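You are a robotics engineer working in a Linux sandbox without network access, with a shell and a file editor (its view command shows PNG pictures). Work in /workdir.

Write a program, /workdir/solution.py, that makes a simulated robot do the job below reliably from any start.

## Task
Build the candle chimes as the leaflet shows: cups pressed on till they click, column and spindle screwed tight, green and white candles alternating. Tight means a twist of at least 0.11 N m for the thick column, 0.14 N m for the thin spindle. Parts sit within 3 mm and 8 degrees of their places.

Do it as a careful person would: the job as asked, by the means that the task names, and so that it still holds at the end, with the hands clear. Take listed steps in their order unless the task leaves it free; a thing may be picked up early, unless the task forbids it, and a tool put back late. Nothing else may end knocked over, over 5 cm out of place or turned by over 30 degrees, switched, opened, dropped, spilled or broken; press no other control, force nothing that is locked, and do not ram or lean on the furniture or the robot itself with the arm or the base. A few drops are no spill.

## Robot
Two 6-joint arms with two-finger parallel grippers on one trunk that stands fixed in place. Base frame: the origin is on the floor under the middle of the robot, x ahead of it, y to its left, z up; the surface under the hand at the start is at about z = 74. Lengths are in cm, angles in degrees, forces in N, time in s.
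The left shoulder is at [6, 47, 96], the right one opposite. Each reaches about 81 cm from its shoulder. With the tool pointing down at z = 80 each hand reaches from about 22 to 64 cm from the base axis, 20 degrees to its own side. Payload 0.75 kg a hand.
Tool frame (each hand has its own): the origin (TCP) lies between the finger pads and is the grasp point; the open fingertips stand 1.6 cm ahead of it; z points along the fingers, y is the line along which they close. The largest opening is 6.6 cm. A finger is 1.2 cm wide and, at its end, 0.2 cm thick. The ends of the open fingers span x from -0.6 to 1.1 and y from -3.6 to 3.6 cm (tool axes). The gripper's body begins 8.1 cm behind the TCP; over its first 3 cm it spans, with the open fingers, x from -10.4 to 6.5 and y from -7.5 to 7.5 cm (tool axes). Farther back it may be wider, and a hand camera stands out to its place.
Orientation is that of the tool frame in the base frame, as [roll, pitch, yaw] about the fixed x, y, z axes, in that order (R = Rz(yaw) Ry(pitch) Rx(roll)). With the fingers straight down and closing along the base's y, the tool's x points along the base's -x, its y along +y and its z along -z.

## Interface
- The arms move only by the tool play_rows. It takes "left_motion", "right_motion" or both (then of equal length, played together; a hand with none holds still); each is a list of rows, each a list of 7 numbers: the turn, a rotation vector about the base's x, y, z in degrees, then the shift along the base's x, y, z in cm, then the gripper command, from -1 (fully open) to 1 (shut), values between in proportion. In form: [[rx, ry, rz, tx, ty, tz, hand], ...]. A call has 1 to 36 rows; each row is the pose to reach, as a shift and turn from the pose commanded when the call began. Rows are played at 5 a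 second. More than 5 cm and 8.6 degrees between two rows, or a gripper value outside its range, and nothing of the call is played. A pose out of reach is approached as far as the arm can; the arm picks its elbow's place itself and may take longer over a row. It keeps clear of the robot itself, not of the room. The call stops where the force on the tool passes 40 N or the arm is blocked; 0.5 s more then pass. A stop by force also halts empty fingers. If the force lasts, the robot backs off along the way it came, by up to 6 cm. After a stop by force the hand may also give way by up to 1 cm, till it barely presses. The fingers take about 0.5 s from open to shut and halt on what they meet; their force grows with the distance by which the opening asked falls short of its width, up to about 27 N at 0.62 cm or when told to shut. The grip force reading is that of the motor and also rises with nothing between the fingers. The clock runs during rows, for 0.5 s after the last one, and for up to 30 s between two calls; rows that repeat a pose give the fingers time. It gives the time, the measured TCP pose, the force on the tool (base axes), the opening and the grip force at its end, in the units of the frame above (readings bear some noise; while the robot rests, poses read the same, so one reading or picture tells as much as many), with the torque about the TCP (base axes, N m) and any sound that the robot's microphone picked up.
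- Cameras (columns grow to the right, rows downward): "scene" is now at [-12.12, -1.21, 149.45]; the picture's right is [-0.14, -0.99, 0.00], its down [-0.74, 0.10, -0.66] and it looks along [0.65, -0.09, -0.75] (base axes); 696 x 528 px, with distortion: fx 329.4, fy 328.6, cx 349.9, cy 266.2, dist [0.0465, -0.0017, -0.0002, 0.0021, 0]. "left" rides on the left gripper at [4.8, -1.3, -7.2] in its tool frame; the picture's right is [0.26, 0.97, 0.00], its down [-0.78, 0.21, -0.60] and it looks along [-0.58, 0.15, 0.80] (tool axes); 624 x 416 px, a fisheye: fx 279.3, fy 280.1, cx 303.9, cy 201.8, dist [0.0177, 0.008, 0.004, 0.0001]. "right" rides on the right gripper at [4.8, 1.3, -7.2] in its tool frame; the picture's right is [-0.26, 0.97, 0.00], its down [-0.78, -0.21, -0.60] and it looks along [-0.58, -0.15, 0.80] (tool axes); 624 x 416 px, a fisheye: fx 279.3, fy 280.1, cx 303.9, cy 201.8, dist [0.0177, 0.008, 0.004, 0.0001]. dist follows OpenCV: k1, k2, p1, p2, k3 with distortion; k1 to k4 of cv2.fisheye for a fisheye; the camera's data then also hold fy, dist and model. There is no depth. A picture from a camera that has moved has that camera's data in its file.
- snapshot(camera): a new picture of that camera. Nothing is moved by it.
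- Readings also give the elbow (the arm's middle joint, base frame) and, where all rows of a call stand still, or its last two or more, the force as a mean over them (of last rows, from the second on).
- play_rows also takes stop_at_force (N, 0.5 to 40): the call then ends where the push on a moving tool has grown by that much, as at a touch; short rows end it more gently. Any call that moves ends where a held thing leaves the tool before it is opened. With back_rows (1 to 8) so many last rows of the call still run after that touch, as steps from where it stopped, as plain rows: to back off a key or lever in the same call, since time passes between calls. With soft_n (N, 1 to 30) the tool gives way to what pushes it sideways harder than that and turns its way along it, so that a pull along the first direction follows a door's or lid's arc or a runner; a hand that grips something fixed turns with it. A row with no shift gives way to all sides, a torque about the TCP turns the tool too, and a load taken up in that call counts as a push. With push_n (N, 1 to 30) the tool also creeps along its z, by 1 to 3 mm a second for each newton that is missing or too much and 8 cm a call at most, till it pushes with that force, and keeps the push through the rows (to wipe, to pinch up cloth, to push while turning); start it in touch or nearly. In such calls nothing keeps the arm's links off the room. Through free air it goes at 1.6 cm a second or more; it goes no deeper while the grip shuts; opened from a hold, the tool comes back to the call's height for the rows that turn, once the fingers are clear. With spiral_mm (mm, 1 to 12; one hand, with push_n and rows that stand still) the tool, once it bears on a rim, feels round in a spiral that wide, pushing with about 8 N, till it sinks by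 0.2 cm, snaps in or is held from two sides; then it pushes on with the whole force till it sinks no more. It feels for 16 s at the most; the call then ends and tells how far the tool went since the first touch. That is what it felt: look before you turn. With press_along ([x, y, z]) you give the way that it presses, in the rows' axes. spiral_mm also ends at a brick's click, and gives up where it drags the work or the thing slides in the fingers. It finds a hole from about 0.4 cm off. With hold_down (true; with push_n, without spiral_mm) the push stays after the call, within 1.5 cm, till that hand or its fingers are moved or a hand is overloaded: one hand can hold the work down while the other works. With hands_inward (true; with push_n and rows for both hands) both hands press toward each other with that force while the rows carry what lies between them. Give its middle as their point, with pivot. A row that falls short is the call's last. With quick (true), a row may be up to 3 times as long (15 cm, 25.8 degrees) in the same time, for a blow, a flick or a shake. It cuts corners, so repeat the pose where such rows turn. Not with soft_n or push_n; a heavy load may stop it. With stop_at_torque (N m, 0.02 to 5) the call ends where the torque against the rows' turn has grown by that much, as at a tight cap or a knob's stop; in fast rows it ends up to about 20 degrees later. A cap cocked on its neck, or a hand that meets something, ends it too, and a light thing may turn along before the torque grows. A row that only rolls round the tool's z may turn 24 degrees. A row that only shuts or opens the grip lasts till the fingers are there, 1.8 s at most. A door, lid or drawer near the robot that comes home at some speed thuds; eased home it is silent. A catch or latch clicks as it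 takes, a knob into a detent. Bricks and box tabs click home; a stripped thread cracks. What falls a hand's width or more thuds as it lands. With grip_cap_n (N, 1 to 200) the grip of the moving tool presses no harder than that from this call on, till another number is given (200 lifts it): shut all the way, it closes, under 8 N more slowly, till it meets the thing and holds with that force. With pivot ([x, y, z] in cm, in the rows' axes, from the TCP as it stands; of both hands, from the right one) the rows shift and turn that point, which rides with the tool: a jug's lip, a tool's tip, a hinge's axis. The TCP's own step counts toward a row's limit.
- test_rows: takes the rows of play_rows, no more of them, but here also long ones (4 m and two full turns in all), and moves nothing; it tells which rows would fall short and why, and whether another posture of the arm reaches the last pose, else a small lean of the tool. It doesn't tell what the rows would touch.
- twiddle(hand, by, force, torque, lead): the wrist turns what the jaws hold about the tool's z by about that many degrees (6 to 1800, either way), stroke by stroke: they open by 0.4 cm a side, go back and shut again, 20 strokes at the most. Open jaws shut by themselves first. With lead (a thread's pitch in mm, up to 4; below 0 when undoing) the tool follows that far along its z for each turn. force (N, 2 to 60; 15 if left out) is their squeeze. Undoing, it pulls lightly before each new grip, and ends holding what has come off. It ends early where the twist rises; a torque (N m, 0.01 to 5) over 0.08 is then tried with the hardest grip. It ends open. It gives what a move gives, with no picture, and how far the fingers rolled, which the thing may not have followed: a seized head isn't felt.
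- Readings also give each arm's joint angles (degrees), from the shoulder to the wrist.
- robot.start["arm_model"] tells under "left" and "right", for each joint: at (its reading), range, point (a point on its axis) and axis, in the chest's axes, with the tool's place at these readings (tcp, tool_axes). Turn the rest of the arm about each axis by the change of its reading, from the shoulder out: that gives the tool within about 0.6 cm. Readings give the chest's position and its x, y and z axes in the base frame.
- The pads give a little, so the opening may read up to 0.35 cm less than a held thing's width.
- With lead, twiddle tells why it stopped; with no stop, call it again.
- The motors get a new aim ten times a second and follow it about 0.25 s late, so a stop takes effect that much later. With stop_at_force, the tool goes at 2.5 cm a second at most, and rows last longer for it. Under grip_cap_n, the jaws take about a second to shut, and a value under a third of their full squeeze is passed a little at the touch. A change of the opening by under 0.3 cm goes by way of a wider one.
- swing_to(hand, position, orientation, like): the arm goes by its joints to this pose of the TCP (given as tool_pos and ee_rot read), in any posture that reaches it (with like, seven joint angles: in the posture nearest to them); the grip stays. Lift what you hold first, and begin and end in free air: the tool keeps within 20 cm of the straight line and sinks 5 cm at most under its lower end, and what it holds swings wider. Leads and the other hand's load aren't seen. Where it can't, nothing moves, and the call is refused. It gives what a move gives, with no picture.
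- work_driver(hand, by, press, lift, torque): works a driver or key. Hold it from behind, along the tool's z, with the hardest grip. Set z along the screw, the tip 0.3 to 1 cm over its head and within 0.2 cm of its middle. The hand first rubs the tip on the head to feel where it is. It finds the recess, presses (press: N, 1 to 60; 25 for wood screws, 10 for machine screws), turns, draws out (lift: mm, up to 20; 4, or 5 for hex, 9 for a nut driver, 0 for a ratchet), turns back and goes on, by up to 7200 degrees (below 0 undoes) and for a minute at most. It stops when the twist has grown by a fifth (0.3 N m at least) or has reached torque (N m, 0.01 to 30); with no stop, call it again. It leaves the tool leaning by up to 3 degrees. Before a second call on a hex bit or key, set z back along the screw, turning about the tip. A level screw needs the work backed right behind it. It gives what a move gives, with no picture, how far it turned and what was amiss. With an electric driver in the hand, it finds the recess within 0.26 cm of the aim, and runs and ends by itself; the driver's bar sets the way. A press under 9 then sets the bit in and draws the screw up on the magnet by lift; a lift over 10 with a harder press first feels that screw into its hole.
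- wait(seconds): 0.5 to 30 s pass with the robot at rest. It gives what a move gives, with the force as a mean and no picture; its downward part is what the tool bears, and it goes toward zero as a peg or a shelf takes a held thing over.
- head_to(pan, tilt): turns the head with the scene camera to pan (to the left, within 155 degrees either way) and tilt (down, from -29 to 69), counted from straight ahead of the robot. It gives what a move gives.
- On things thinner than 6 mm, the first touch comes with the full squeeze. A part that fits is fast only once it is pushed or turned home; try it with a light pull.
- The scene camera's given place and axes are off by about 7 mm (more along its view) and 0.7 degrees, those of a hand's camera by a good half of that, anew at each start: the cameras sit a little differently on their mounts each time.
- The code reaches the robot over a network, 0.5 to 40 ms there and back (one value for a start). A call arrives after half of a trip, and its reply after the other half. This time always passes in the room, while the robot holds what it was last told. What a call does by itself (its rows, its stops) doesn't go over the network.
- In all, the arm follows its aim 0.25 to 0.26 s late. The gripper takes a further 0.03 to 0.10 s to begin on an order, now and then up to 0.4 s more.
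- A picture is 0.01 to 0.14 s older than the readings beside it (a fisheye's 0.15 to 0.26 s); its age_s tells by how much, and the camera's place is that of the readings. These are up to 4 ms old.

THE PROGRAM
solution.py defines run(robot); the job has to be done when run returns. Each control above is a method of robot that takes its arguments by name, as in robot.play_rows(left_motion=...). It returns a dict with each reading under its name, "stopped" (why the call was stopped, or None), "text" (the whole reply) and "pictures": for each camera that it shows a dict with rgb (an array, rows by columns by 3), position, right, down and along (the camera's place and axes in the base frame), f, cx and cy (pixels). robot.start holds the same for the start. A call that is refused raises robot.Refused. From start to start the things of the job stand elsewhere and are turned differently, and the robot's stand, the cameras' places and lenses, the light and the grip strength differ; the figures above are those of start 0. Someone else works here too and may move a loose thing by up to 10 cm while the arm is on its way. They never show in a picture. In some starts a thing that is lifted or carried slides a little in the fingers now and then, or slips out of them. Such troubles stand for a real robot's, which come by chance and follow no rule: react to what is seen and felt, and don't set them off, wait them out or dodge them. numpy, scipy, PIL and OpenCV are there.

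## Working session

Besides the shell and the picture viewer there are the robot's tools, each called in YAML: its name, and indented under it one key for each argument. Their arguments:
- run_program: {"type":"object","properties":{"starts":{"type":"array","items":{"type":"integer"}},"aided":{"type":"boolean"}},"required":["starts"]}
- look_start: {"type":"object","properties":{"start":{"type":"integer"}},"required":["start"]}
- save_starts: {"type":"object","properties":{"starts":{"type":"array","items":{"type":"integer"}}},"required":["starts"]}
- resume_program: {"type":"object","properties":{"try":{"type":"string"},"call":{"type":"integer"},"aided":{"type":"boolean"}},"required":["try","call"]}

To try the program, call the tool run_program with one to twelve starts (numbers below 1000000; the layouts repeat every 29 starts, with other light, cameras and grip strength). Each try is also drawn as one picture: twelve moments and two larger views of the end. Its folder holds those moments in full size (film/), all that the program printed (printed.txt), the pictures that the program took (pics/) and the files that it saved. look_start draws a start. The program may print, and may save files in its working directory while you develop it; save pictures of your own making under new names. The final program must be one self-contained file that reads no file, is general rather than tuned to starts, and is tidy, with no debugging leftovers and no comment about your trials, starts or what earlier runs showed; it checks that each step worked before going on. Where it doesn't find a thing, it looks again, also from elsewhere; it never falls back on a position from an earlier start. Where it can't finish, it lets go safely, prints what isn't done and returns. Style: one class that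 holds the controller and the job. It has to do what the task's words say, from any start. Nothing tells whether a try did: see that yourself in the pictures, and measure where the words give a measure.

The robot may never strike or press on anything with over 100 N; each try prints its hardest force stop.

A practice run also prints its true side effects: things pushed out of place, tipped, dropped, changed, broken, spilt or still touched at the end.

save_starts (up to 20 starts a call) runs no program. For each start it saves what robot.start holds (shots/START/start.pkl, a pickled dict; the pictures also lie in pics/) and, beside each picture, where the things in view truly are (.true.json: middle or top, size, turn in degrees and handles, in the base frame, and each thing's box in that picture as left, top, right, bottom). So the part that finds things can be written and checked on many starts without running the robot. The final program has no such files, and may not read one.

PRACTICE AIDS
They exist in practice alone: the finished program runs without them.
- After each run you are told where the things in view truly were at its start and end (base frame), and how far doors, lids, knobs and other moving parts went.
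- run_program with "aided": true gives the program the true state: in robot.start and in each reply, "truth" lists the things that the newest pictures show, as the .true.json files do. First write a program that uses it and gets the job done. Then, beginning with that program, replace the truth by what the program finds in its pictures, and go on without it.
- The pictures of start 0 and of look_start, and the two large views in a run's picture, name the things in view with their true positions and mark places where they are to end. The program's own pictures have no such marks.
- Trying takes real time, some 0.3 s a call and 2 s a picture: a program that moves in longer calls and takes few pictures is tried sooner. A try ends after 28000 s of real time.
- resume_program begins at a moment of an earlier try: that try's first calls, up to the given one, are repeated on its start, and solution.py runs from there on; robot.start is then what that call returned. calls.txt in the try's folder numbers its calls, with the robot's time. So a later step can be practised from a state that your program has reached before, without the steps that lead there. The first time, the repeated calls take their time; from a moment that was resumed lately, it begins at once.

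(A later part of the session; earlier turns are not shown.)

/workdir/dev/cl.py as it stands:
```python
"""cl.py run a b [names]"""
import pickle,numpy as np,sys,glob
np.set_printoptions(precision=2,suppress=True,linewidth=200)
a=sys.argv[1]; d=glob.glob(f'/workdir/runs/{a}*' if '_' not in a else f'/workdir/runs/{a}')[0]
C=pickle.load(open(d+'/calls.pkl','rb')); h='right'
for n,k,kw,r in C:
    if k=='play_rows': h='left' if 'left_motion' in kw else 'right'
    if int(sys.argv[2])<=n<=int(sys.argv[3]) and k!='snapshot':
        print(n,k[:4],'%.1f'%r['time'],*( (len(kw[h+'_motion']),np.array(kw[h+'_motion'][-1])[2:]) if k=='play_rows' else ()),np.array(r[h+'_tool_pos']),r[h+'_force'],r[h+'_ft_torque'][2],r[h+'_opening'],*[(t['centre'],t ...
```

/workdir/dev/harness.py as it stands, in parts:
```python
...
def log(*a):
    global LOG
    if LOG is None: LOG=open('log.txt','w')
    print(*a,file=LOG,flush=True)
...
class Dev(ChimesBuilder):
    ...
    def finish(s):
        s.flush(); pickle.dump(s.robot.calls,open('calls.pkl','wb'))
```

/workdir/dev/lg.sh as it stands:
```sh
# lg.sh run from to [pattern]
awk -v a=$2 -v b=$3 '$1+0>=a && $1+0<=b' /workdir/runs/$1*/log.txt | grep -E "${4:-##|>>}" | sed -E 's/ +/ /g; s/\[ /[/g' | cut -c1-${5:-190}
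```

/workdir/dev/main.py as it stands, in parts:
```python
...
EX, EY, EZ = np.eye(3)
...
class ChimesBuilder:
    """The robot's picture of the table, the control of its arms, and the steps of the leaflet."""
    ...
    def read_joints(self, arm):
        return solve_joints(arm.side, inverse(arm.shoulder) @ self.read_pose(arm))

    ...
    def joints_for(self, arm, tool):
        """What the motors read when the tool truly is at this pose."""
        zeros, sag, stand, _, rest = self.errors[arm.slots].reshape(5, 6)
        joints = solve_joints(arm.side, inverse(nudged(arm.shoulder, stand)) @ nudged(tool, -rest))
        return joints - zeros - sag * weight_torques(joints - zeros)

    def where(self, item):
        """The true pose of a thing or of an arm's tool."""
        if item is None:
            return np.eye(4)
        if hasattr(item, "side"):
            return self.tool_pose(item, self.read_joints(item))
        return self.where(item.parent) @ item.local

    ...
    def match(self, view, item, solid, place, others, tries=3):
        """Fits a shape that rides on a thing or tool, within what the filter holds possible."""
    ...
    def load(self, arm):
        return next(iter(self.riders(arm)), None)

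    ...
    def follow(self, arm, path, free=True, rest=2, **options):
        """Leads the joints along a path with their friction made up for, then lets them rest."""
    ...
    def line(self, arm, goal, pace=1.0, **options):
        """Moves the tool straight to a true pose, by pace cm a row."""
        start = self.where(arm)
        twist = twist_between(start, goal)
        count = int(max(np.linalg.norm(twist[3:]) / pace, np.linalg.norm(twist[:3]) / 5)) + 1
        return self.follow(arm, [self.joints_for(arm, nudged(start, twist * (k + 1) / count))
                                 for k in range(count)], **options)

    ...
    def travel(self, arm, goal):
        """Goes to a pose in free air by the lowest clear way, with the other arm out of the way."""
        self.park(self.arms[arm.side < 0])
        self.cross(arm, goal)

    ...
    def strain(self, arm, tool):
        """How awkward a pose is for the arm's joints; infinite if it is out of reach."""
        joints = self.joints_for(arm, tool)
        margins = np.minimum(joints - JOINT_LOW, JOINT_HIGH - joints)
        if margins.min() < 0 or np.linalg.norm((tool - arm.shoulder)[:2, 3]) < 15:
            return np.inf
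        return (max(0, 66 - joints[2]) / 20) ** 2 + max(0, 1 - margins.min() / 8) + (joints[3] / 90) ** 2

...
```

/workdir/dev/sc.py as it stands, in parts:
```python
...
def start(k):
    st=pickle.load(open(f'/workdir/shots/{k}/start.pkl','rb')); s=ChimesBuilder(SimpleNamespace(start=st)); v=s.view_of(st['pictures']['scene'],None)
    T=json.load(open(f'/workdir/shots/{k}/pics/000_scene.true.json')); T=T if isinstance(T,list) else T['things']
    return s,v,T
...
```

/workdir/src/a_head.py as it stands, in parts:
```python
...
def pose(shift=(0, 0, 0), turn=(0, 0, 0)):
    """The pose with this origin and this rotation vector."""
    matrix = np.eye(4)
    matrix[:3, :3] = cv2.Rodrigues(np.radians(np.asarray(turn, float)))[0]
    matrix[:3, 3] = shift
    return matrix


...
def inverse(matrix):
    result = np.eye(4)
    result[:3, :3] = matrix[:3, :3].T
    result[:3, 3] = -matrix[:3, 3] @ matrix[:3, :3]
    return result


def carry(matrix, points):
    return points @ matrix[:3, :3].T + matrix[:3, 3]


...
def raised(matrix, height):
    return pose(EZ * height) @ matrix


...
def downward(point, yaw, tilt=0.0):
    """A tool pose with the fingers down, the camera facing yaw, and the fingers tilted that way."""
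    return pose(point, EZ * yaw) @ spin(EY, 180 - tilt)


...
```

View /workdir/m.png

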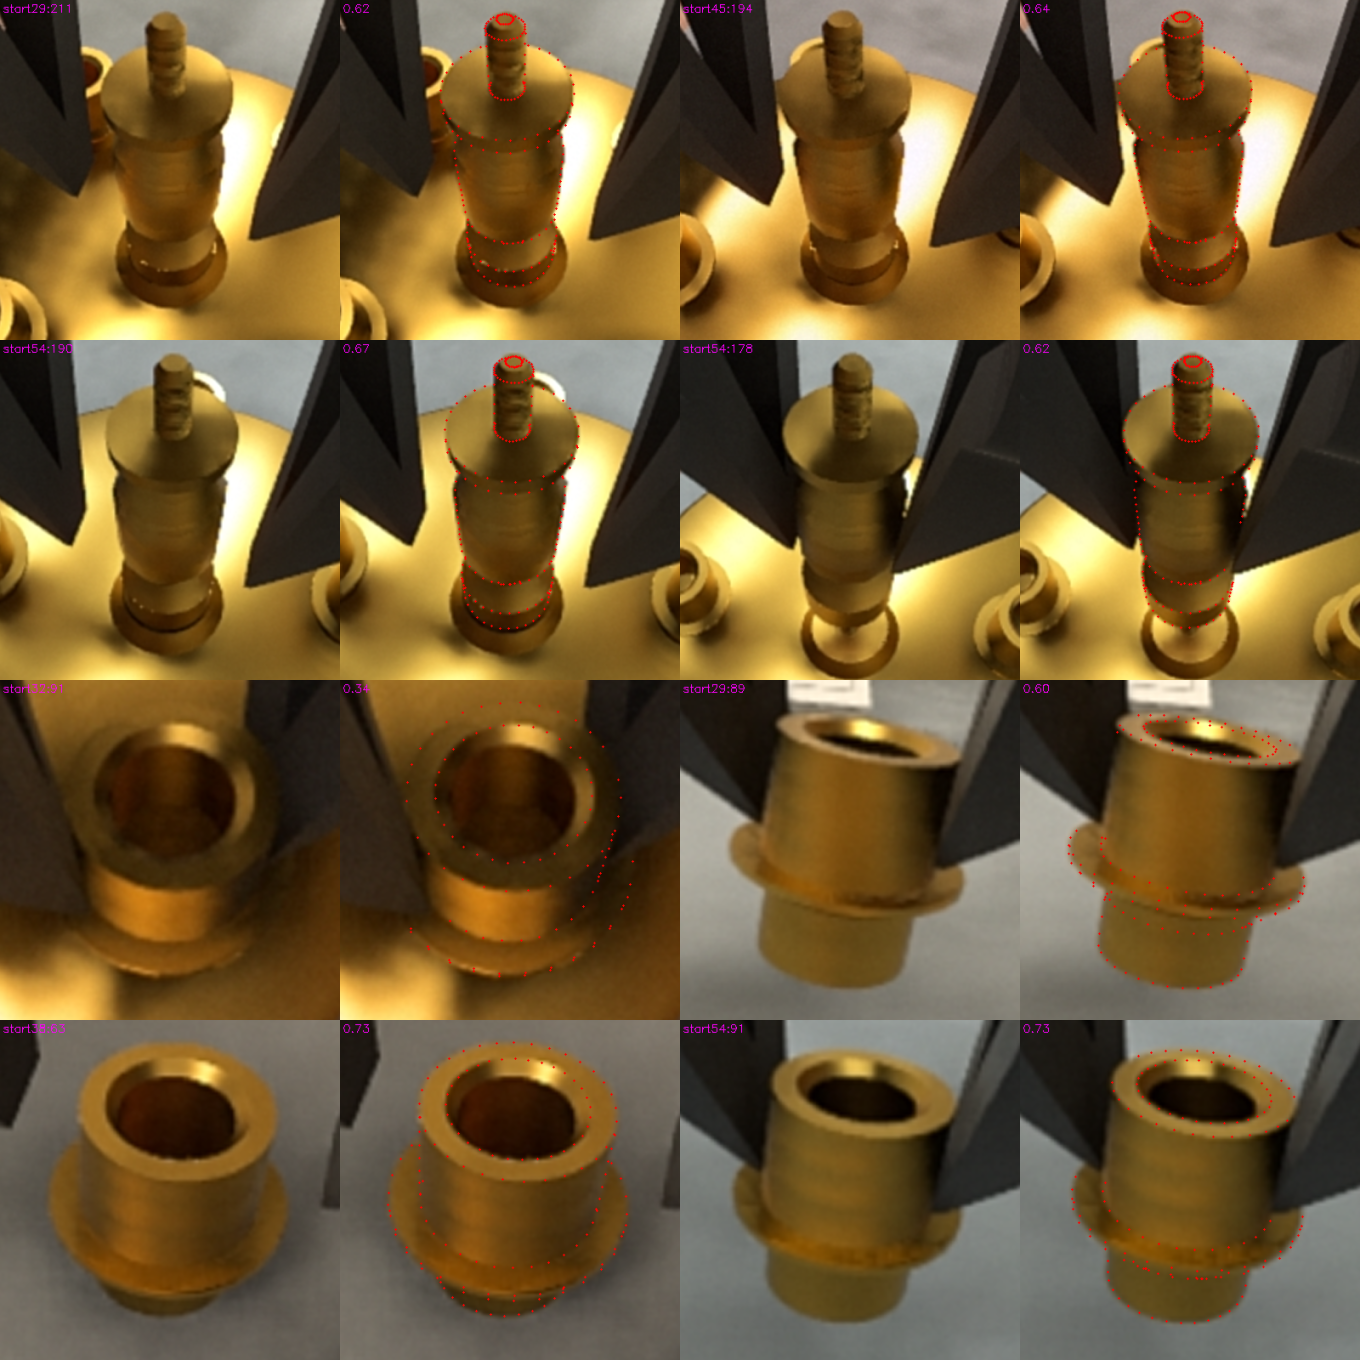

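```bash
cd /workdir; cat > dev/ss.py <<'E'
"""settle stats"""
import re,sys,glob,numpy as np,collections
np.set_printoptions(precision=2,suppress=True,linewidth=200)
for f in sorted(glob.glob(f'/workdir/runs/{sys.argv[1]}*/log.txt')):
    D=[]
    for l in open(f):
        m=re.match(r'(\d+) +settle (\d+) \[(.*?)\]',l)
        if m: t=np.array(m[3].split(),float); D.append((int(m[2]),np.hypot(*t[3:5]),abs(t[5])))
    if D: D=np.array(D); print(f.split('/')[3],len(D),np.bincount(D[:,0].astype(int)),'lat',np.percentile(D[:,1],[50,75,90,100]),'z',np.percentile(D[:,2],[50,90,100]))
E
python3 dev/ss.py 032; cat dev/exp.py; cat /tmp/r.py; python3 /tmp/r.py | head -70
```

```text
032_start29 48 [ 4 30 10  3  1] lat [0.06 0.08 0.14 0.25] z [0.07 0.19 0.32]
032_start32 24 [ 3 11  5  3  0  2] lat [0.07 0.08 0.11 0.12] z [0.06 0.1  0.17]
032_start38 76 [ 1 43 17 12  1  2] lat [0.06 0.08 0.11 0.34] z [0.06 0.15 0.35]
032_start45 47 [ 1 32  7  4  0  3] lat [0.07 0.09 0.14 0.21] z [0.04 0.12 0.16]
032_start48 36 [ 0 23  8  3  1  1] lat [0.06 0.08 0.1  0.15] z [0.04 0.12 0.18]
032_start49 3 [0 2 1] lat [0.11 0.11 0.12 0.12] z [0.08 0.1  0.11]
032_start54 26 [ 1 19  3  2  0  1] lat [0.06 0.08 0.1  0.14] z [0.06 0.12 0.21]
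from harness import *
def go(robot):
    s=Dev(robot); s.robot.loud=True; a=s.arms[0]; s.park(s.arms[1]); G=downward((40,10,95),-40,10); s.cross(a,G); R={}
    def rec(k): R.setdefault(k,[]).append(np.r_[a.aim,s.read_joints(a),s.read_pose(a)[:3,3],s.reading['left_force'],s.reading['time']])
    E=np.eye(6); base=a.aim.copy()
    for i in range(6): s.play(a,[a.aim]*2); rec('still')
    for i in range(8): s.play(a,[a.aim+E[5]*.01]*2); rec('tiny')
    for rep in range(2):
        s.play(a,[base-E[4]*2,base-E[4]*2,base-E[4],base])
        for i in range(14): s.play(a,[a.aim+E[4]*.1]); rec('q5_%d'%rep)
    up=s.joints_for(a,raised(G,2))-s.joints_for(a,G)
    for i in range(7):
        s.play(a,[base+up*k for k in (1,2,2,2,1.2,.9,.6,.4,.2,.1,0,0)]); rec('rep')
    for i in range(6):
        s.play(a,[base+up*k for k in (1,2,2,2,1.2,.9,.6,.4,.2,.1,0,0,0,0,0,0,0,0)]); rec('replong')
    q=s.read_joints(a)
    for i in range(14): s.swing(a,q+E[4]*.1*i); rec('swing')
    for i in range(14): s.swing(a,q+E[4]*1.3+E[3]*.1*i); rec('swing4')
    pickle.dump(R,open('R.pkl','wb')); s.finish()
import pickle,numpy as np,sys
np.set_printoptions(precision=2,suppress=True,linewidth=200)
R=pickle.load(open('/workdir/runs/%s/R.pkl'%sys.argv[1],'rb')); b=R['still'][0]
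for k,v in R.items():
    v=np.array(v); print(k,'dt',np.diff(v[:,-1]).mean().round(2))
    for nm,c in zip('q1 q2 q3 q4 q5 q6 x y z'.split(),range(6,15)):
        if np.ptp(v[:,c])>.06: print('  ',nm,' '.join('%d'%x for x in np.round(100*(v[:,c]-b[c]))))Traceback (most recent call last):
  File "/tmp/r.py", line 3, in <module>
    R=pickle.load(open('/workdir/runs/%s/R.pkl'%sys.argv[1],'rb')); b=R['still'][0]
                                                ~~~~~~~~^^^
IndexError: list index out of range
```

```bash
cd /workdir; python3 /tmp/r.py 034_start38 | head -70; sh dev/lg.sh 032_start38 467 500 "settle|##|fit .* candle" 150; python3 dev/cl.py 032_start38 480 494
```

```text
still dt 0.94
   q2 0 -3 -3 4 4 5
   q3 0 17 20 14 17 20
   q4 0 0 -11 -9 -9 -9
   q5 0 -14 -16 -7 -10 -14
   q6 0 -1 7 4 3 3
   y 0 3 4 5 6 6
   z 0 -6 -8 -11 -13 -15
tiny dt 0.93
   q2 20 23 24 25 26 28 28 28
   q3 13 8 6 4 5 5 6 6
   q6 -1 -1 -2 -3 -3 -4 -4 7
q5_0 dt 0.72
   q1 -6 -6 -6 -5 -9 -11 -11 -7 -6 -9 -10 -9 -13 -16
   q2 29 31 28 29 26 32 38 38 37 37 41 41 43 44
   q3 5 3 9 13 17 9 3 5 8 20 15 20 18 16
   q4 -41 -41 -41 -11 -2 0 -27 -38 -38 -37 -35 -35 -4 -3
   q5 -19 -18 -21 10 8 20 44 43 41 39 49 45 92 92
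   q6 10 11 11 -9 -8 -10 -9 -2 -1 -4 -5 -4 -30 -33
   x 16 16 15 -1 -1 -1 2 2 1 -1 -2 -3 -18 -16
   y 10 9 10 13 14 15 25 26 26 31 32 32 39 40
   z -27 -27 -28 -33 -33 -34 -37 -38 -39 -45 -47 -49 -52 -52
q5_1 dt 0.72
   q1 -22 -23 -22 -24 -25 -25 -22 -22 -24 -24 -28 -29 -29 -29
   q2 42 41 40 45 42 45 46 46 47 47 50 49 47 51
   q3 18 22 25 17 26 27 27 27 25 25 19 23 29 23
   q4 -1 -1 -1 1 1 -22 -24 -24 -21 -21 -18 -18 -18 -17
   q5 -29 -32 -35 -22 -28 21 22 22 42 42 55 51 47 59
   q6 -30 -31 -30 -32 -33 -34 -21 -21 -24 -24 -29 -30 -30 -31
   x 15 15 14 14 13 7 6 6 2 2 3 3 2 1
   y 13 14 14 15 17 35 34 34 39 39 42 43 44 45
   z -45 -46 -47 -48 -50 -56 -56 -56 -57 -57 -57 -59 -60 -61
rep dt 2.93
   q1 -23 -24 -32 -32 -33 -33 -34
   q2 52 51 43 41 46 39 38
   q3 -3 2 -6 1 -38 -14 -12
   q4 -10 -10 -8 -8 0 2 2
   q5 -7 -11 -6 -11 2 -5 -6
   q6 -28 -29 -48 -47 -53 -53 -54
   x 19 19 25 24 32 26 26
   y 14 15 18 19 8 14 15
   z -43 -45 -34 -36 -19 -26 -26
replong dt 4.14
   q2 39 41 40 40 42 49
   q3 9 -16 -7 13 4 -17
   q5 -18 5 -12 -23 -25 -2
   z -38 -27 -30 -41 -37 -33
swing dt 0.72
   q1 -34 -33 -34 -34 -34 -34 -34 -34 -36 -35 -37 -35 -36 -27
   q2 45 42 42 42 42 42 39 39 38 37 36 36 35 36
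   q3 -20 -18 -23 -23 -23 -23 -19 -17 -16 -14 -1 -1 1 -4
   q4 3 3 3 3 3 3 3 -14 -5 -5 -1 -2 -2 -30
   q5 15 17 21 21 21 21 19 51 49 48 56 56 55 93
   q6 -44 -44 -45 -45 -45 -45 -44 -38 -33 -32 -35 -34 -34 -15
   x 23 22 23 23 23 23 22 18 17 16 11 10 10 4
   y 17 18 18 18 18 18 19 31 30 30 37 36 37 46
   z -29 -27 -25 -25 -25 -25 -25 -27 -27 -27 -34 -34 -34 -34
swing4 dt 0.72
   q2 40 40 41 40 38 38 38 39 38 39 35 33 32 33
   q3 -12 -13 -16 -18 -6 -9 -10 -14 -15 -18 -18 -11 -8 -11
   q4 -17 -17 -18 -18 56 57 57 57 57 57 56 108 108 108
   q5 105 107 109 111 112 115 116 119 120 123 126 115 113 116
   q6 -24 -24 -23 -23 -28 -29 -29 -30 -30 -29 -28 -40 -39 -38
   x 3 3 3 3 -20 -19 -19 -18 -18 -18 -20 -30 -31 -31
   y 46 46 45 45 32 32 32 32 32 31 31 21 21 20
   z -34 -33 -32 -31 -36 -35 -34 -33 -32 -31 -28 -29 -30 -29
467 fit ok sc 0.73 sur 0.3 vis 0.78 d 17 [-0.09 -0.13 0.12 0.04 -0.01 0.01] candle 3 est [36.71 2.09 79.21] yaw 83.4 lean 0.4 | true [36.2, 2.4, 79.2]
467 fit ok sc 0.64 sur 0.2 vis 0.77 d 18 [-0.05 0.02 0.06 -0.01 0. 0.03] candle 2 est [44. 1.31 79.21] yaw 83.5 lean 0.4 | true [43.5, 1.6, 79.2] -82.
467 ## left [0. -0.03 -0. ] candle 3 est [36.71 2.09 79.2 ] yaw 83.4 lean 0.5 | true [36.2, 2.4, 79.2] 98.0 0 t=753
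467 ## take left candle 1 tilt -15 w 1.08 [14.52 44.37 71.73 9.6 52.43 139.68] t=753
469 fit ok sc 0.68 sur 0.4 vis 0.80 d 19 [-0.24 0. -0.01 0.05 0.08 0. ] candle 1 est [60.84 29.53 77.59] yaw 58.4 lean 0.2 | true [60.2, 30.0, 77.6] -
469 fit ok sc 0.64 sur 0.6 vis 0.79 d 19 [-0.05 0.01 0. 0.03 0.03 -0.02] candle 4 est [58.16 25.23 77.6 ] yaw 58.4 lean 0.2 | true [57.7, 25.7, 77.6] 
471 fit ok sc 0.64 sur 0.3 vis 0.80 d 15 [0.05 -0.31 0.02 0. 0.01 0.02] candle 1 est [60.81 29.51 77.59] yaw 58.4 lean 0.3 | true [60.2, 30.0, 77.6] -
471 fit ok sc 0.62 sur 0.4 vis 0.79 d 16 [-0.01 -0.01 -0. 0.01 0.03 0.01] candle 4 est [58.16 25.23 77.6 ] yaw 58.4 lean 0.2 | true [57.7, 25.7, 77.6]
472 settle 1 [-0.2 0.07 0.05 0.01 -0.03 0.07]
473 ## taken 1.04 [-0.13 -0.09 -0.19 0. 0.01 -0.11] t=765
475 fit ok sc 0.61 sur 0.1 vis 0.69 d 14 [0.44 -0.11 0.1 -0. 0.01 -0.01] candle 1 est [60.87 29.58 80.96] yaw 58.3 lean 1.0 | true [60.3, 30.1, 81.0] 
475 fit ok sc 0.63 sur 1.2 vis 0.79 d 18 [-0.01 0.01 0.01 0.04 0.04 -0.01] candle 4 est [58.16 25.23 77.6 ] yaw 58.4 lean 0.2 | true [57.7, 25.8, 77.6
475 ## picked 1.04 [0.25 -0.33 -0.19 -0.01 0. -0.09] t=767
475 ## lower candle 1 on cup 1 t=767
477 fit ok sc 0.58 sur 0.0 vis 0.69 d 14 [0.18 -0.01 0.01 0. 0.01 -0.01] candle 1 est [44.91 8.65 82.73] yaw 23.5 lean 0.5 | true [44.4, 9.0, 82.7] -1
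477 fit ok sc 0.63 sur 0.1 vis 0.23 d 19 [0.01 -0.13 0.01 0.01 0.01 0.01] candle 2 est [43.96 1.28 79.22] yaw 83.4 lean 0.3 | true [43.5, 1.6, 79.2] -
477 fit ok sc 0.73 sur 0.1 vis 0.75 d 21 [-0.27 -0.09 0. 0. -0.01 -0.03] candle 3 est [36.69 2.08 79.17] yaw 83.4 lean 0.4 | true [36.2, 2.4, 79.2] 98
478 settle 1 [-0.17 0.28 -0.1 -0.05 -0.05 0.11]
479 fit ok sc 0.54 sur 0.1 vis 0.69 d 14 [-0.01 0.11 -0.03 -0.01 -0. 0. ] candle 1 est [44.9 8.64 81.19] yaw 23.4 lean 0.5 | true [44.4, 9.0, 81.1] -1
479 fit ok sc 0.52 sur 0.0 vis 0.07 d 17 [-0. -0. -0. -0. 0. 0.] candle 2 est [43.95 1.28 79.22] yaw 83.4 lean 0.3 | true [43.5, 1.6, 79.2] -82.0 0
479 fit ok sc 0.73 sur 0.2 vis 0.71 d 19 [-0.11 -0.02 0.01 0. -0.01 -0.02] candle 3 est [36.68 2.08 79.16] yaw 83.4 lean 0.4 | true [36.2, 2.4, 79.2] 
484 settle 5 [0.03 0.57 -0.12 -0.32 0.11 -0.35]
486 fit ok sc 0.45 sur 2.5 vis 0.71 d 14 [-0.74 -0.46 0.08 0.05 -0.1 0.05] candle 1 est [45.27 7.96 80.7 ] yaw 23.3 lean 2.8 | true [44.7, 8.6, 80.7] 
486 fit ok sc 0.59 sur 0.1 vis 0.24 d 17 [0. -0.13 0.02 0.02 0.01 0. ] candle 2 est [43.97 1.29 79.21] yaw 83.4 lean 0.3 | true [43.5, 1.6, 79.2] -82.
486 fit ok sc 0.74 sur 0.0 vis 0.71 d 19 [-0.04 -0.02 -0. -0. -0. -0.01] candle 3 est [36.7 2.08 79.16] yaw 83.4 lean 0.4 | true [36.2, 2.4, 79.2] 98.
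488 fit ok sc 0.43 sur 0.1 vis 0.71 d 14 [-0.15 -0.11 0.02 0.02 -0.02 0.03] candle 1 est [45.45 8.01 81.76] yaw 23.3 lean 3.0 | true [44.9, 8.6, 81.8]
488 fit ok sc 0.63 sur 0.5 vis 0.42 d 18 [-0.06 -0.03 0.08 0.02 0.01 -0.01] candle 2 est [43.96 1.29 79.2 ] yaw 83.4 lean 0.3 | true [43.5, 1.6, 79.2]
488 fit ok sc 0.73 sur 0.0 vis 0.73 d 20 [-0.02 -0.01 0. -0. -0. -0. ] candle 3 est [36.68 2.08 79.16] yaw 83.4 lean 0.4 | true [36.2, 2.4, 79.2] 98.0
489 settle 1 [-0.29 0.33 -0.02 -0.12 0.02 -0.01]
490 fit ok sc 0.43 sur 0.6 vis 0.72 d 14 [-0.32 -0.03 -0.01 0. -0.04 0.02] candle 1 est [44.99 8.56 81.31] yaw 23.4 lean 0.6 | true [44.4, 9.2, 81.3] 
490 fit ok sc 0.52 sur 0.1 vis 0.07 d 17 [-0.01 0.01 -0.01 -0.01 0. 0. ] candle 2 est [43.94 1.3 79.2 ] yaw 83.4 lean 0.3 | true [43.5, 1.6, 79.2] -82
490 fit ok sc 0.73 sur 0.0 vis 0.71 d 19 [-0.01 -0.01 -0.01 -0. 0. -0.01] candle 3 est [36.66 2.08 79.16] yaw 83.4 lean 0.4 | true [36.2, 2.4, 79.2] 9
492 settle 2 [-0.13 -0.02 0.11 -0.08 -0. 0.03]
494 fit ok sc 0.36 sur 1.1 vis 0.72 d 14 [-0.3 0.22 -0.07 0.01 -0.07 0.08] candle 1 est [45.01 7.77 80.59] yaw 23.5 lean 1.9 | true [44.4, 8.8, 80.6] 
494 fit ok sc 0.66 sur 0.1 vis 0.21 d 16 [0. -0.11 0.01 0.01 0. 0. ] candle 2 est [43.97 1.31 79.2 ] yaw 83.4 lean 0.3 | true [43.5, 1.6, 79.2] -82.0 
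494 fit ok sc 0.72 sur 0.0 vis 0.72 d 19 [-0.02 -0.01 -0. -0. -0. -0.01] candle 3 est [36.69 2.09 79.15] yaw 83.4 lean 0.4 | true [36.2, 2.4, 79.2] 98
496 fit ok sc 0.40 sur 0.9 vis 0.74 d 14 [-0.79 0.15 -0.07 -0.01 -0.1 0.1 ] candle 1 est [45.09 7.71 81.76] yaw 22.9 lean 2.4 | true [44.4, 8.8, 81.7]
496 fit ok sc 0.69 sur 0.1 vis 0.31 d 17 [-0. -0.05 0.04 0.01 0. 0. ] candle 2 est [43.98 1.28 79.2 ] yaw 83.2 lean 0.3 | true [43.5, 1.6, 79.2] -82.0
496 fit ok sc 0.77 sur 0.2 vis 0.75 d 20 [-0.05 -0.01 0.06 0.01 -0.01 -0. ] candle 3 est [36.7 2.07 79.15] yaw 83.3 lean 0.4 | true [36.2, 2.4, 79.2] 
499 settle 3 [-0.04 0.31 0.26 -0.12 0.04 -0.12]
500 fit ok sc 0.43 sur 1.5 vis 0.75 d 14 [-0.38 0.55 -0.13 -0.04 -0.04 0.02] candle 1 est [44.97 8.51 81.42] yaw 22.9 lean 0.2 | true [44.3, 9.6, 81.3
500 fit ok sc 0.74 sur 0.0 vis 0.71 d 19 [-0.02 -0.01 0.01 0. -0. -0.01] candle 3 est [36.7 2.07 79.15] yaw 83.3 lean 0.4 | true [36.2, 2.4, 79.2] 98.
480 play 775.6 3 [-0.   -0.06 -0.03 -0.31  1.  ] [44.3   9.92 83.87] [2.0, -2.1, 5.0] -0.06 1.04 
481 play 776.7 3 [-0.21  0.19 -0.27  0.53  1.  ] [44.31  9.68 84.07] [-11.5, 10.3, 0.7] 0.05 1.04 
482 play 777.9 3 [0.36 0.08 0.23 0.65 1.  ] [44.4   9.79 83.98] [6.3, -4.6, 0.5] -0.08 1.04 
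483 play 779.0 3 [-0.29 -0.21 -0.05  0.35  1.  ] [44.17  9.86 83.9 ] [5.6, -6.0, -3.2] 0.0 1.04 
484 play 780.1 3 [ 0.33  0.6  -0.35  0.11  1.  ] [44.62  9.66 84.31] [-2.9, 2.1, -1.6] -0.07 1.04 
485 play 782.9 11 [-0.23 -0.68  0.41 -3.53  1.  ] [44.69  9.27 83.67] [1.6, -1.6, 17.1] -0.1 1.04 
487 play 784.7 4 [-0.09  1.01 -0.81  5.23  1.  ] [44.85  9.32 84.71] [-0.8, 0.0, -7.1] 0.05 1.04 
489 play 786.2 3 [-0.06 -0.76  0.66 -2.55  1.  ] [44.44  9.78 84.27] [-11.3, 11.1, 0.1] 0.06 1.04 
491 play 787.9 3 [ 0.13 -0.29  0.21 -0.8   1.  ] [44.3   9.78 83.78] [0.0, 0.4, 3.0] -0.03 1.04 
492 play 789.0 3 [-0.04  0.56 -0.4   2.59  1.  ] [44.33  9.82 83.9 ] [-0.9, 0.2, -7.9] 0.08 1.04 
493 play 791.6 10 [-0.07 -0.62  0.32 -4.48  1.  ] [44.44  9.13 83.48] [0.7, -2.7, 14.6] -0.05 1.04 
```

```bash
cd /workdir; cat > dev/exp.py <<'E'
from harness import *
class X(Dev):
    def trail(s,arm,j,w): return ChimesBuilder.trail(arm,j,w)+getattr(arm,'bias',0)*abs(np.asarray(w))
def go(robot):
    s=X(robot); s.robot.loud=True; R={}; rng=np.random.default_rng(int(abs(robot.start['left_tool_pos'][0])*100))
    for a in s.arms:
      for k in range(6):
        while True:
            G=downward((rng.uniform(32,46),-a.side*rng.uniform(-2,14),rng.uniform(91,93)),rng.uniform(-180,180),rng.choice([0,0,10,20,30,45]))
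            if s.strain(a,G)<1: break
        tip=carry(inverse(G),G[:3,3]-5*EZ)
        def rec(m,G=G): R.setdefault(m,{}).setdefault((a.name,k),[]).append(np.r_[carry(s.where(a),tip)-carry(G,tip),s.read_joints(a)-s.joints_for(a,G)])
        for m in rng.permutation(['old','slant','plain']):
            a.bias=np.zeros(6); s.travel(a,pose([*rng.normal(0,.3,2),2.5])@G)
            end=s.joints_for(a,G); up=s.joints_for(a,raised(G,1))-end
            if m=='slant': up+=.25*np.where(up<0,-1,1)*(abs(up)<.3)
            for i in range(3):
                if m=='old': s.line(a,G,1.0,rest=1)
                else:
                    s.follow(a,[end+h*up for h in ((1,1,.7,.45,.25,.1,0) if m=='slant' else (1,.7,.45,.25,.1,0))],rest=1,free=False); a.bias+=.6*(s.read_joints(a)-end)
                rec(m)
            G2=raised(G,-.6); s.line(a,G2,.29,free=False,rest=0); rec(m,G2)
    pickle.dump(R,open('R.pkl','wb')); s.finish()
    for m,v in R.items():
        v=np.array(list(v.values())); print(m,'lat rms',np.sqrt((v[...,:2]**2).sum(2).mean(0)),'max',np.hypot(v[...,0],v[...,1]).max(0),'z',v[...,2].mean(0),v[...,2].std(0),'cont',np.sqrt(((v[:,3,:2]-v[:,2,:2])**2).sum(1).mean()))
E
cat solution.py
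```

```text
import os,sys
os.environ['OMP_NUM_THREADS']='1'; os.environ['OPENBLAS_NUM_THREADS']='1'
sys.path.insert(0,'/workdir/dev')
from exp import go
def run(robot): go(robot)
```

run_program:
  starts: [38,29]

```text
start 38: the program ran to its end; ended at 346 s after 189 calls; force stops 0; side effects: none; picture: runs/035_start38/film.png
truly, at the start (base frame, cm): chimes foot middle [46.4, -7.4, 75.1], turned 83.0 degrees; green chime candle middle [60.2, 29.9, 77.6], turned -122.0 degrees; white chime candle middle [57.6, 25.7, 77.6], turned -122.0 degrees; green chime candle middle [54.9, 21.4, 77.6], turned -122.0 degrees; white chime candle middle [52.3, 17.1, 77.6], turned -122.0 degrees; bell bar middle [66.4, -40.6, 74.9], turned 63.0 degrees; bell middle [59.5, -11.4, 75.3], turned 73.0 degrees; bell middle [33.4, -31.1, 75.3], turned 7.0 degrees; fan wheel middle [47.7, -44.7, 75.7], turned -123.0 degrees; clover striker middle [57.2, -20.4, 79.0], turned -99.0 degrees; clover striker middle [56.2, -26.4, 79.0], turned -99.0 degrees; candle cup middle [41.0, 35.4, 75.4], turned -4.0 degrees; candle cup middle [52.0, 6.1, 75.4], turned -31.0 degrees; candle cup middle [33.9, -4.0, 75.4], turned 159.0 degrees; candle cup middle [53.2, 39.5, 75.4], turned 25.0 degrees; thick column middle [42.9, 15.1, 77.8], turned -98.0 degrees
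truly, at the end (base frame, cm): chimes foot middle [46.4, -7.4, 75.1], turned 83.0 degrees; green chime candle middle [60.2, 29.9, 77.6], turned -122.0 degrees; white chime candle middle [57.6, 25.7, 77.6], turned -122.0 degrees; green chime candle middle [54.9, 21.4, 77.6], turned -122.0 degrees; white chime candle middle [52.3, 17.1, 77.6], turned -122.0 degrees; bell bar middle [66.4, -40.6, 74.9], turned 63.0 degrees; bell middle [33.4, -31.1, 75.3], turned 7.0 degrees; fan wheel middle [47.7, -44.7, 75.7], turned -123.0 degrees; clover striker middle [57.2, -20.4, 79.0], turned -99.0 degrees; clover striker middle [56.2, -26.4, 79.0], turned -99.0 degrees; candle cup middle [41.0, 35.4, 75.4], turned -4.0 degrees; candle cup middle [52.0, 6.1, 75.4], turned -31.0 degrees; candle cup middle [33.9, -4.0, 75.4], turned 159.0 degrees; candle cup middle [53.2, 39.5, 75.4], turned 25.0 degrees; thick column middle [42.9, 15.1, 77.8], turned -98.0 degrees; bar rest middle [50.0, -27.0, 74.6], turned -90.0 degrees
old lat rms [0.12 0.14 0.1  0.13] max [0.2  0.25 0.18 0.33] z [-0.09 -0.1  -0.03 -0.07] [0.11 0.12 0.08 0.1 ] cont 0.0923775260131235
slant lat rms [0.12 0.08 0.1  0.1 ] max [0.26 0.15 0.18 0.22] z [-0.11 -0.06 -0.03  0.06] [0.09 0.09 0.12 0.12] cont 0.1758190760963124
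plain lat rms [0.12 0.08 0.06 0.08] max [0.18 0.16 0.11 0.14] z [-0.07 -0.05 -0.06  0.01] [0.06 0.08 0.1  0.13] cont 0.09813239967285685

start 29: the program ran to its end; ended at 341 s after 185 calls; force stops 0; side effects: none; picture: runs/035_start29/film.png
truly, at the start (base frame, cm): chimes foot middle [38.9, -5.7, 75.1], turned -80.0 degrees; green chime candle middle [41.4, 27.6, 77.6], turned -103.0 degrees; white chime candle middle [40.4, 22.7, 77.6], turned -103.0 degrees; green chime candle middle [39.3, 17.8, 77.6], turned -103.0 degrees; white chime candle middle [38.2, 12.9, 77.6], turned -103.0 degrees; bell bar middle [58.5, -4.9, 74.9], turned -23.0 degrees; bell middle [25.5, -13.5, 75.3], turned -169.0 degrees; bell middle [62.7, -27.3, 75.3], turned -63.0 degrees; fan wheel middle [47.2, -44.7, 75.7], turned 172.0 degrees; clover striker middle [46.2, -21.0, 79.0], turned -87.0 degrees; clover striker middle [46.4, -27.1, 79.0], turned -87.0 degrees; candle cup middle [61.7, 1.5, 75.4], turned 8.0 degrees; candle cup middle [25.4, 31.1, 75.4], turned 167.0 degrees; candle cup middle [30.7, 7.8, 75.4], turned -4.0 degrees; candle cup middle [49.6, 22.0, 75.4], turned 1.0 degrees; thick column middle [32.2, 19.4, 77.8], turned -47.0 degrees
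truly, at the end (base frame, cm): chimes foot middle [38.9, -5.7, 75.1], turned -80.0 degrees; green chime candle middle [41.4, 27.6, 77.6], turned -103.0 degrees; white chime candle middle [40.4, 22.7, 77.6], turned -103.0 degrees; green chime candle middle [39.3, 17.8, 77.6], turned -103.0 degrees; white chime candle middle [38.2, 12.9, 77.6], turned -103.0 degrees; bell bar middle [58.5, -4.9, 74.9], turned -23.0 degrees; bell middle [25.5, -13.5, 75.3], turned -169.0 degrees; bell middle [62.7, -27.3, 75.3], turned -63.0 degrees; fan wheel middle [47.2, -44.7, 75.7], turned 172.0 degrees; clover striker middle [46.2, -21.0, 79.0], turned -87.0 degrees; clover striker middle [46.4, -27.1, 79.0], turned -87.0 degrees; candle cup middle [61.7, 1.5, 75.4], turned 8.0 degrees; candle cup middle [25.4, 31.1, 75.4], turned 167.0 degrees; candle cup middle [30.7, 7.8, 75.4], turned -4.0 degrees; candle cup middle [49.6, 22.0, 75.4], turned 1.0 degrees; thick column middle [32.2, 19.4, 77.8], turned -47.0 degrees
slant lat rms [0.08 0.09 0.07 0.07] max [0.18 0.15 0.13 0.14] z [-0.   -0.01  0.01  0.07] [0.09 0.11 0.08 0.07] cont 0.1032665105326646
plain lat rms [0.08 0.07 0.09 0.1 ] max [0.13 0.1  0.17 0.18] z [ 0.02 -0.01 -0.03  0.02] [0.08 0.11 0.1  0.14] cont 0.1514332762437947
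old lat rms [0.12 0.08 0.07 0.08] max [0.21 0.13 0.13 0.13] z [ 0.02 -0.01  0.04 -0.01] [0.08 0.09 0.06 0.12] cont 0.1281092445900491
```

```bash
cd /workdir; cat > /tmp/r2.py <<'E'
import pickle,numpy as np
np.set_printoptions(precision=2,suppress=True,linewidth=200)
for r in ('38','29'):
  R=pickle.load(open(f'/workdir/runs/035_start{r}/R.pkl','rb'))
  for m in ('old','plain','slant'):
    v=np.array(list(R[m].values())); print(r,m,*np.sqrt((v[...,3:]**2).mean(0)))
v=np.array(list(R['plain'].values()))
for x in v[:5]: print(*x[:,3:])
E
python3 /tmp/r2.py
```

```text
38 old [0.08 0.21 0.37 0.17 0.26 0.21] [0.08 0.17 0.3  0.25 0.15 0.23] [0.07 0.11 0.24 0.25 0.16 0.31] [0.05 0.11 0.18 0.17 0.23 0.14]
38 plain [0.11 0.19 0.37 0.22 0.32 0.26] [0.07 0.13 0.24 0.16 0.24 0.18] [0.06 0.12 0.19 0.11 0.24 0.19] [0.04 0.15 0.25 0.17 0.27 0.21]
38 slant [0.1  0.13 0.23 0.13 0.23 0.19] [0.08 0.13 0.22 0.14 0.22 0.15] [0.1  0.17 0.23 0.16 0.26 0.19] [0.05 0.14 0.41 0.14 0.31 0.18]
29 old [0.09 0.16 0.28 0.11 0.21 0.18] [0.05 0.11 0.2  0.07 0.18 0.13] [0.04 0.12 0.29 0.09 0.25 0.12] [0.04 0.16 0.35 0.09 0.34 0.16]
29 plain [0.09 0.18 0.32 0.1  0.31 0.15] [0.05 0.12 0.22 0.11 0.24 0.16] [0.06 0.17 0.32 0.15 0.27 0.21] [0.07 0.17 0.22 0.1  0.23 0.12]
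29 slant [0.06 0.21 0.25 0.11 0.24 0.17] [0.09 0.13 0.31 0.16 0.28 0.19] [0.07 0.1  0.25 0.1  0.23 0.15] [0.07 0.14 0.2  0.11 0.21 0.17]
[ 0.12  0.07 -0.08 -0.1   0.36  0.02] [-0.08 -0.13  0.27  0.03 -0.37 -0.33] [ 0.01 -0.11  0.08 -0.1   0.06 -0.09] [-0.04  0.1  -0.04  0.13  0.01 -0.12]
[ 0.13 -0.17  0.21 -0.14 -0.01  0.01] [-0.03 -0.12 -0.06  0.06  0.09 -0.11] [ 0.01 -0.03  0.31 -0.14 -0.25 -0.01] [-0.01  0.05 -0.06  0.03  0.14 -0.08]
[ 0.08 -0.12  0.18 -0.13 -0.1   0.36] [ 0.1   0.21 -0.24 -0.    0.31  0.19] [-0.13 -0.08  0.11  0.37 -0.28 -0.6 ] [ 0.03 -0.04 -0.15  0.01  0.25 -0.13]
[ 0.03 -0.09  0.41 -0.1  -0.22 -0.13] [-0.01 -0.16 -0.02 -0.11 -0.02  0.03] [ 0.08 -0.08  0.24 -0.1  -0.15  0.12] [-0.01  0.19 -0.4  -0.    0.21  0.01]
[-0.03  0.26 -0.71 -0.04  0.67 -0.02] [-0.02  0.11  0.09  0.1   0.   -0.01] [ 0.07 -0.4   0.86 -0.1  -0.66  0.09] [-0.12  0.2   0.16  0.05  0.06 -0.02]
```

```bash
cd /workdir; cat > /tmp/r3.py <<'E'
import pickle,numpy as np
np.set_printoptions(precision=2,suppress=True,linewidth=200)
C=pickle.load(open('/workdir/runs/034_start38/calls.pkl','rb'))
for n,k,kw,r in C[-28:]:
    print(n,np.array(kw['position']),np.array(kw['orientation']),np.array(kw['like'])[[0,1,3,4,5,6]],r['left_joint angles'],r['left_tool_pos'],r['left_ee_rot'],r['left_force'])
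E
python3 /tmp/r3.py | sed -E 's/ +/ /g; s/,//g'
```

```text
62 [40.33 10.15 95.79] [-179.87 11.19 140.03] [47.55 22.81 78.61 -1.45 67.48 7.99] [47.5 24.1 0.0 79.0 -1.4 67.7 8.0] [40.17 10.33 94.47] [179.9 9.4 140.0] [-7.0 6.2 -4.8]
63 [40.31 10.17 95.79] [-179.89 11.09 140.03] [47.55 22.81 78.61 -1.45 67.58 7.99] [47.5 24.1 0.0 79.0 -1.4 67.7 8.0] [40.16 10.34 94.49] [179.9 9.4 140.0] [-3.9 3.7 -3.7]
64 [40.28 10.2 95.78] [-179.9 10.99 140.03] [47.55 22.81 78.61 -1.45 67.68 7.99] [47.5 24.1 0.0 78.9 -1.4 67.7 8.0] [40.17 10.34 94.51] [179.9 9.4 140.0] [-3.0 3.3 -2.0]
65 [40.26 10.22 95.77] [-179.92 10.89 140.03] [47.55 22.81 78.61 -1.45 67.78 7.99] [47.5 24.1 0.0 78.9 -1.4 67.7 8.0] [40.17 10.34 94.51] [179.9 9.4 140.0] [2.4 -3.2 0.4]
66 [40.24 10.25 95.77] [-179.93 10.79 140.03] [47.55 22.81 78.61 -1.45 67.88 7.99] [47.5 24.1 0.0 79.0 -1.4 67.7 8.0] [40.17 10.34 94.51] [179.9 9.4 140.0] [3.1 -2.2 -0.2]
67 [40.22 10.28 95.76] [-179.94 10.69 140.03] [47.55 22.81 78.61 -1.45 67.98 7.99] [47.5 24.1 0.0 79.0 -1.4 67.7 8.0] [40.17 10.34 94.51] [179.9 9.4 140.0] [1.8 -2.8 0.1]
68 [40.19 10.3 95.75] [-179.96 10.59 140.03] [47.55 22.81 78.61 -1.45 68.08 7.99] [47.5 24.1 0.0 79.0 -1.4 67.7 8.0] [40.16 10.35 94.51] [179.9 9.4 140.0] [3.1 -2.4 0.9]
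69 [40.17 10.33 95.75] [-179.97 10.49 140.03] [47.55 22.81 78.61 -1.45 68.18 7.99] [47.6 24.1 0.0 79.0 -1.6 68.1 8.1] [40.12 10.47 94.49] [179.7 9.1 140.0] [0.4 -0.5 -2.0]
70 [40.15 10.35 95.74] [-179.99 10.39 140.03] [47.55 22.81 78.61 -1.45 68.28 7.99] [47.6 24.0 0.0 79.0 -1.5 68.1 8.1] [40.11 10.46 94.49] [179.8 9.1 140.1] [2.4 -2.3 0.2]
71 [40.12 10.38 95.73] [-180. 10.29 140.03] [47.55 22.81 78.61 -1.45 68.38 7.99] [47.6 24.0 0.0 79.0 -1.5 68.1 8.1] [40.1 10.46 94.49] [179.8 9.1 140.1] [2.0 -2.9 -0.9]
72 [40.1 10.4 95.73] [179.99 10.19 140.03] [47.55 22.81 78.61 -1.45 68.48 7.99] [47.6 24.0 0.0 79.1 -1.5 68.1 8.1] [40.05 10.53 94.42] [179.8 8.9 140.1] [2.1 -2.1 -0.1]
73 [40.08 10.43 95.72] [179.97 10.09 140.03] [47.55 22.81 78.61 -1.45 68.58 7.99] [47.5 24.0 0.0 79.1 -1.5 68.1 8.1] [40.04 10.52 94.42] [179.8 8.9 140.1] [1.3 -1.6 -0.4]
74 [40.05 10.45 95.71] [179.96 9.99 140.03] [47.55 22.81 78.61 -1.45 68.68 7.99] [47.5 24.0 0.0 79.1 -1.5 68.1 8.1] [40.04 10.53 94.42] [179.8 8.9 140.1] [6.0 -5.8 1.2]
75 [40.03 10.48 95.71] [179.94 9.89 140.03] [47.55 22.81 78.61 -1.45 68.78 7.99] [47.6 24.0 0.0 79.1 -1.7 68.5 8.2] [39.98 10.62 94.42] [179.5 8.6 140.1] [-1.2 2.9 -2.4]
76 [40.03 10.48 95.71] [179.94 9.89 140.03] [47.55 22.81 78.61 -1.45 68.78 7.99] [47.6 24.0 0.0 79.1 -1.7 68.5 8.2] [39.97 10.62 94.42] [179.6 8.5 140.1] [-3.3 3.3 -2.6]
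77 [40.01 10.46 95.71] [-179.96 9.88 140.06] [47.55 22.81 78.61 -1.35 68.78 7.99] [47.6 24.0 0.0 79.1 -1.7 68.5 8.2] [39.97 10.62 94.43] [179.6 8.5 140.1] [-1.0 2.4 -2.3]
78 [39.98 10.44 95.71] [-179.86 9.87 140.1 ] [47.55 22.81 78.61 -1.25 68.78 7.99] [47.6 24.0 0.0 79.1 -1.7 68.5 8.2] [39.97 10.61 94.44] [179.6 8.5 140.1] [-1.7 1.8 -1.9]
79 [39.96 10.42 95.7 ] [-179.76 9.85 140.14] [47.55 22.81 78.61 -1.15 68.78 7.99] [47.6 24.0 0.0 79.1 -1.7 68.6 8.2] [39.97 10.61 94.45] [179.6 8.5 140.1] [3.2 -1.7 -1.1]
80 [39.93 10.39 95.7 ] [-179.66 9.84 140.17] [47.55 22.81 78.61 -1.05 68.78 7.99] [47.6 24.0 0.0 79.1 -0.9 68.7 8.0] [39.74 10.48 94.4] [-179.7 8.3 140.3] [-3.4 3.4 -3.2]
81 [39.91 10.37 95.7 ] [-179.56 9.83 140.21] [47.55 22.81 78.61 -0.95 68.78 7.99] [47.6 24.0 0.0 79.1 -0.9 68.7 8.0] [39.75 10.48 94.41] [-179.7 8.3 140.3] [-3.6 3.2 -3.9]
82 [39.89 10.35 95.7 ] [-179.46 9.81 140.25] [47.55 22.81 78.61 -0.85 68.78 7.99] [47.6 24.0 0.0 79.0 -0.9 68.8 8.0] [39.75 10.48 94.42] [-179.7 8.3 140.3] [-2.7 3.1 -2.7]
83 [39.86 10.33 95.7 ] [-179.37 9.8 140.28] [47.55 22.81 78.61 -0.75 68.78 7.99] [47.6 24.0 0.0 79.0 -0.9 68.8 8.0] [39.76 10.48 94.43] [-179.7 8.3 140.3] [-3.6 2.8 -3.0]
84 [39.84 10.31 95.7 ] [-179.27 9.79 140.32] [47.55 22.81 78.61 -0.65 68.78 7.99] [47.6 24.0 0.0 79.0 -0.8 68.8 8.0] [39.76 10.48 94.44] [-179.7 8.3 140.3] [-1.6 2.3 -2.5]
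85 [39.81 10.28 95.7 ] [-179.17 9.77 140.36] [47.55 22.81 78.61 -0.55 68.78 7.99] [47.6 24.0 0.0 79.0 -0.8 68.8 8.0] [39.76 10.47 94.45] [-179.7 8.3 140.3] [-1.1 1.9 -2.9]
86 [39.79 10.26 95.7 ] [-179.07 9.76 140.39] [47.55 22.81 78.61 -0.45 68.78 7.99] [47.6 24.0 0.0 79.0 -0.8 68.8 8.0] [39.74 10.47 94.48] [-179.7 8.3 140.3] [-0.9 1.4 -1.9]
87 [39.77 10.24 95.7 ] [-178.97 9.75 140.43] [47.55 22.81 78.61 -0.35 68.78 7.99] [47.6 24.0 0.0 79.0 -0.4 68.8 8.0] [39.64 10.37 94.47] [-179.2 8.3 140.4] [4.7 -6.0 2.5]
88 [39.74 10.22 95.7 ] [-178.87 9.73 140.46] [47.55 22.81 78.61 -0.25 68.78 7.99] [47.6 24.0 0.0 79.0 -0.4 68.8 8.0] [39.63 10.37 94.46] [-179.2 8.3 140.4] [-1.3 1.3 -3.1]
89 [39.72 10.2 95.7 ] [-178.77 9.72 140.5 ] [47.55 22.81 78.61 -0.15 68.78 7.99] [47.6 24.0 0.0 79.0 -0.4 68.8 8.0] [39.63 10.36 94.47] [-179.2 8.3 140.4] [-1.5 1.6 -1.9]
```

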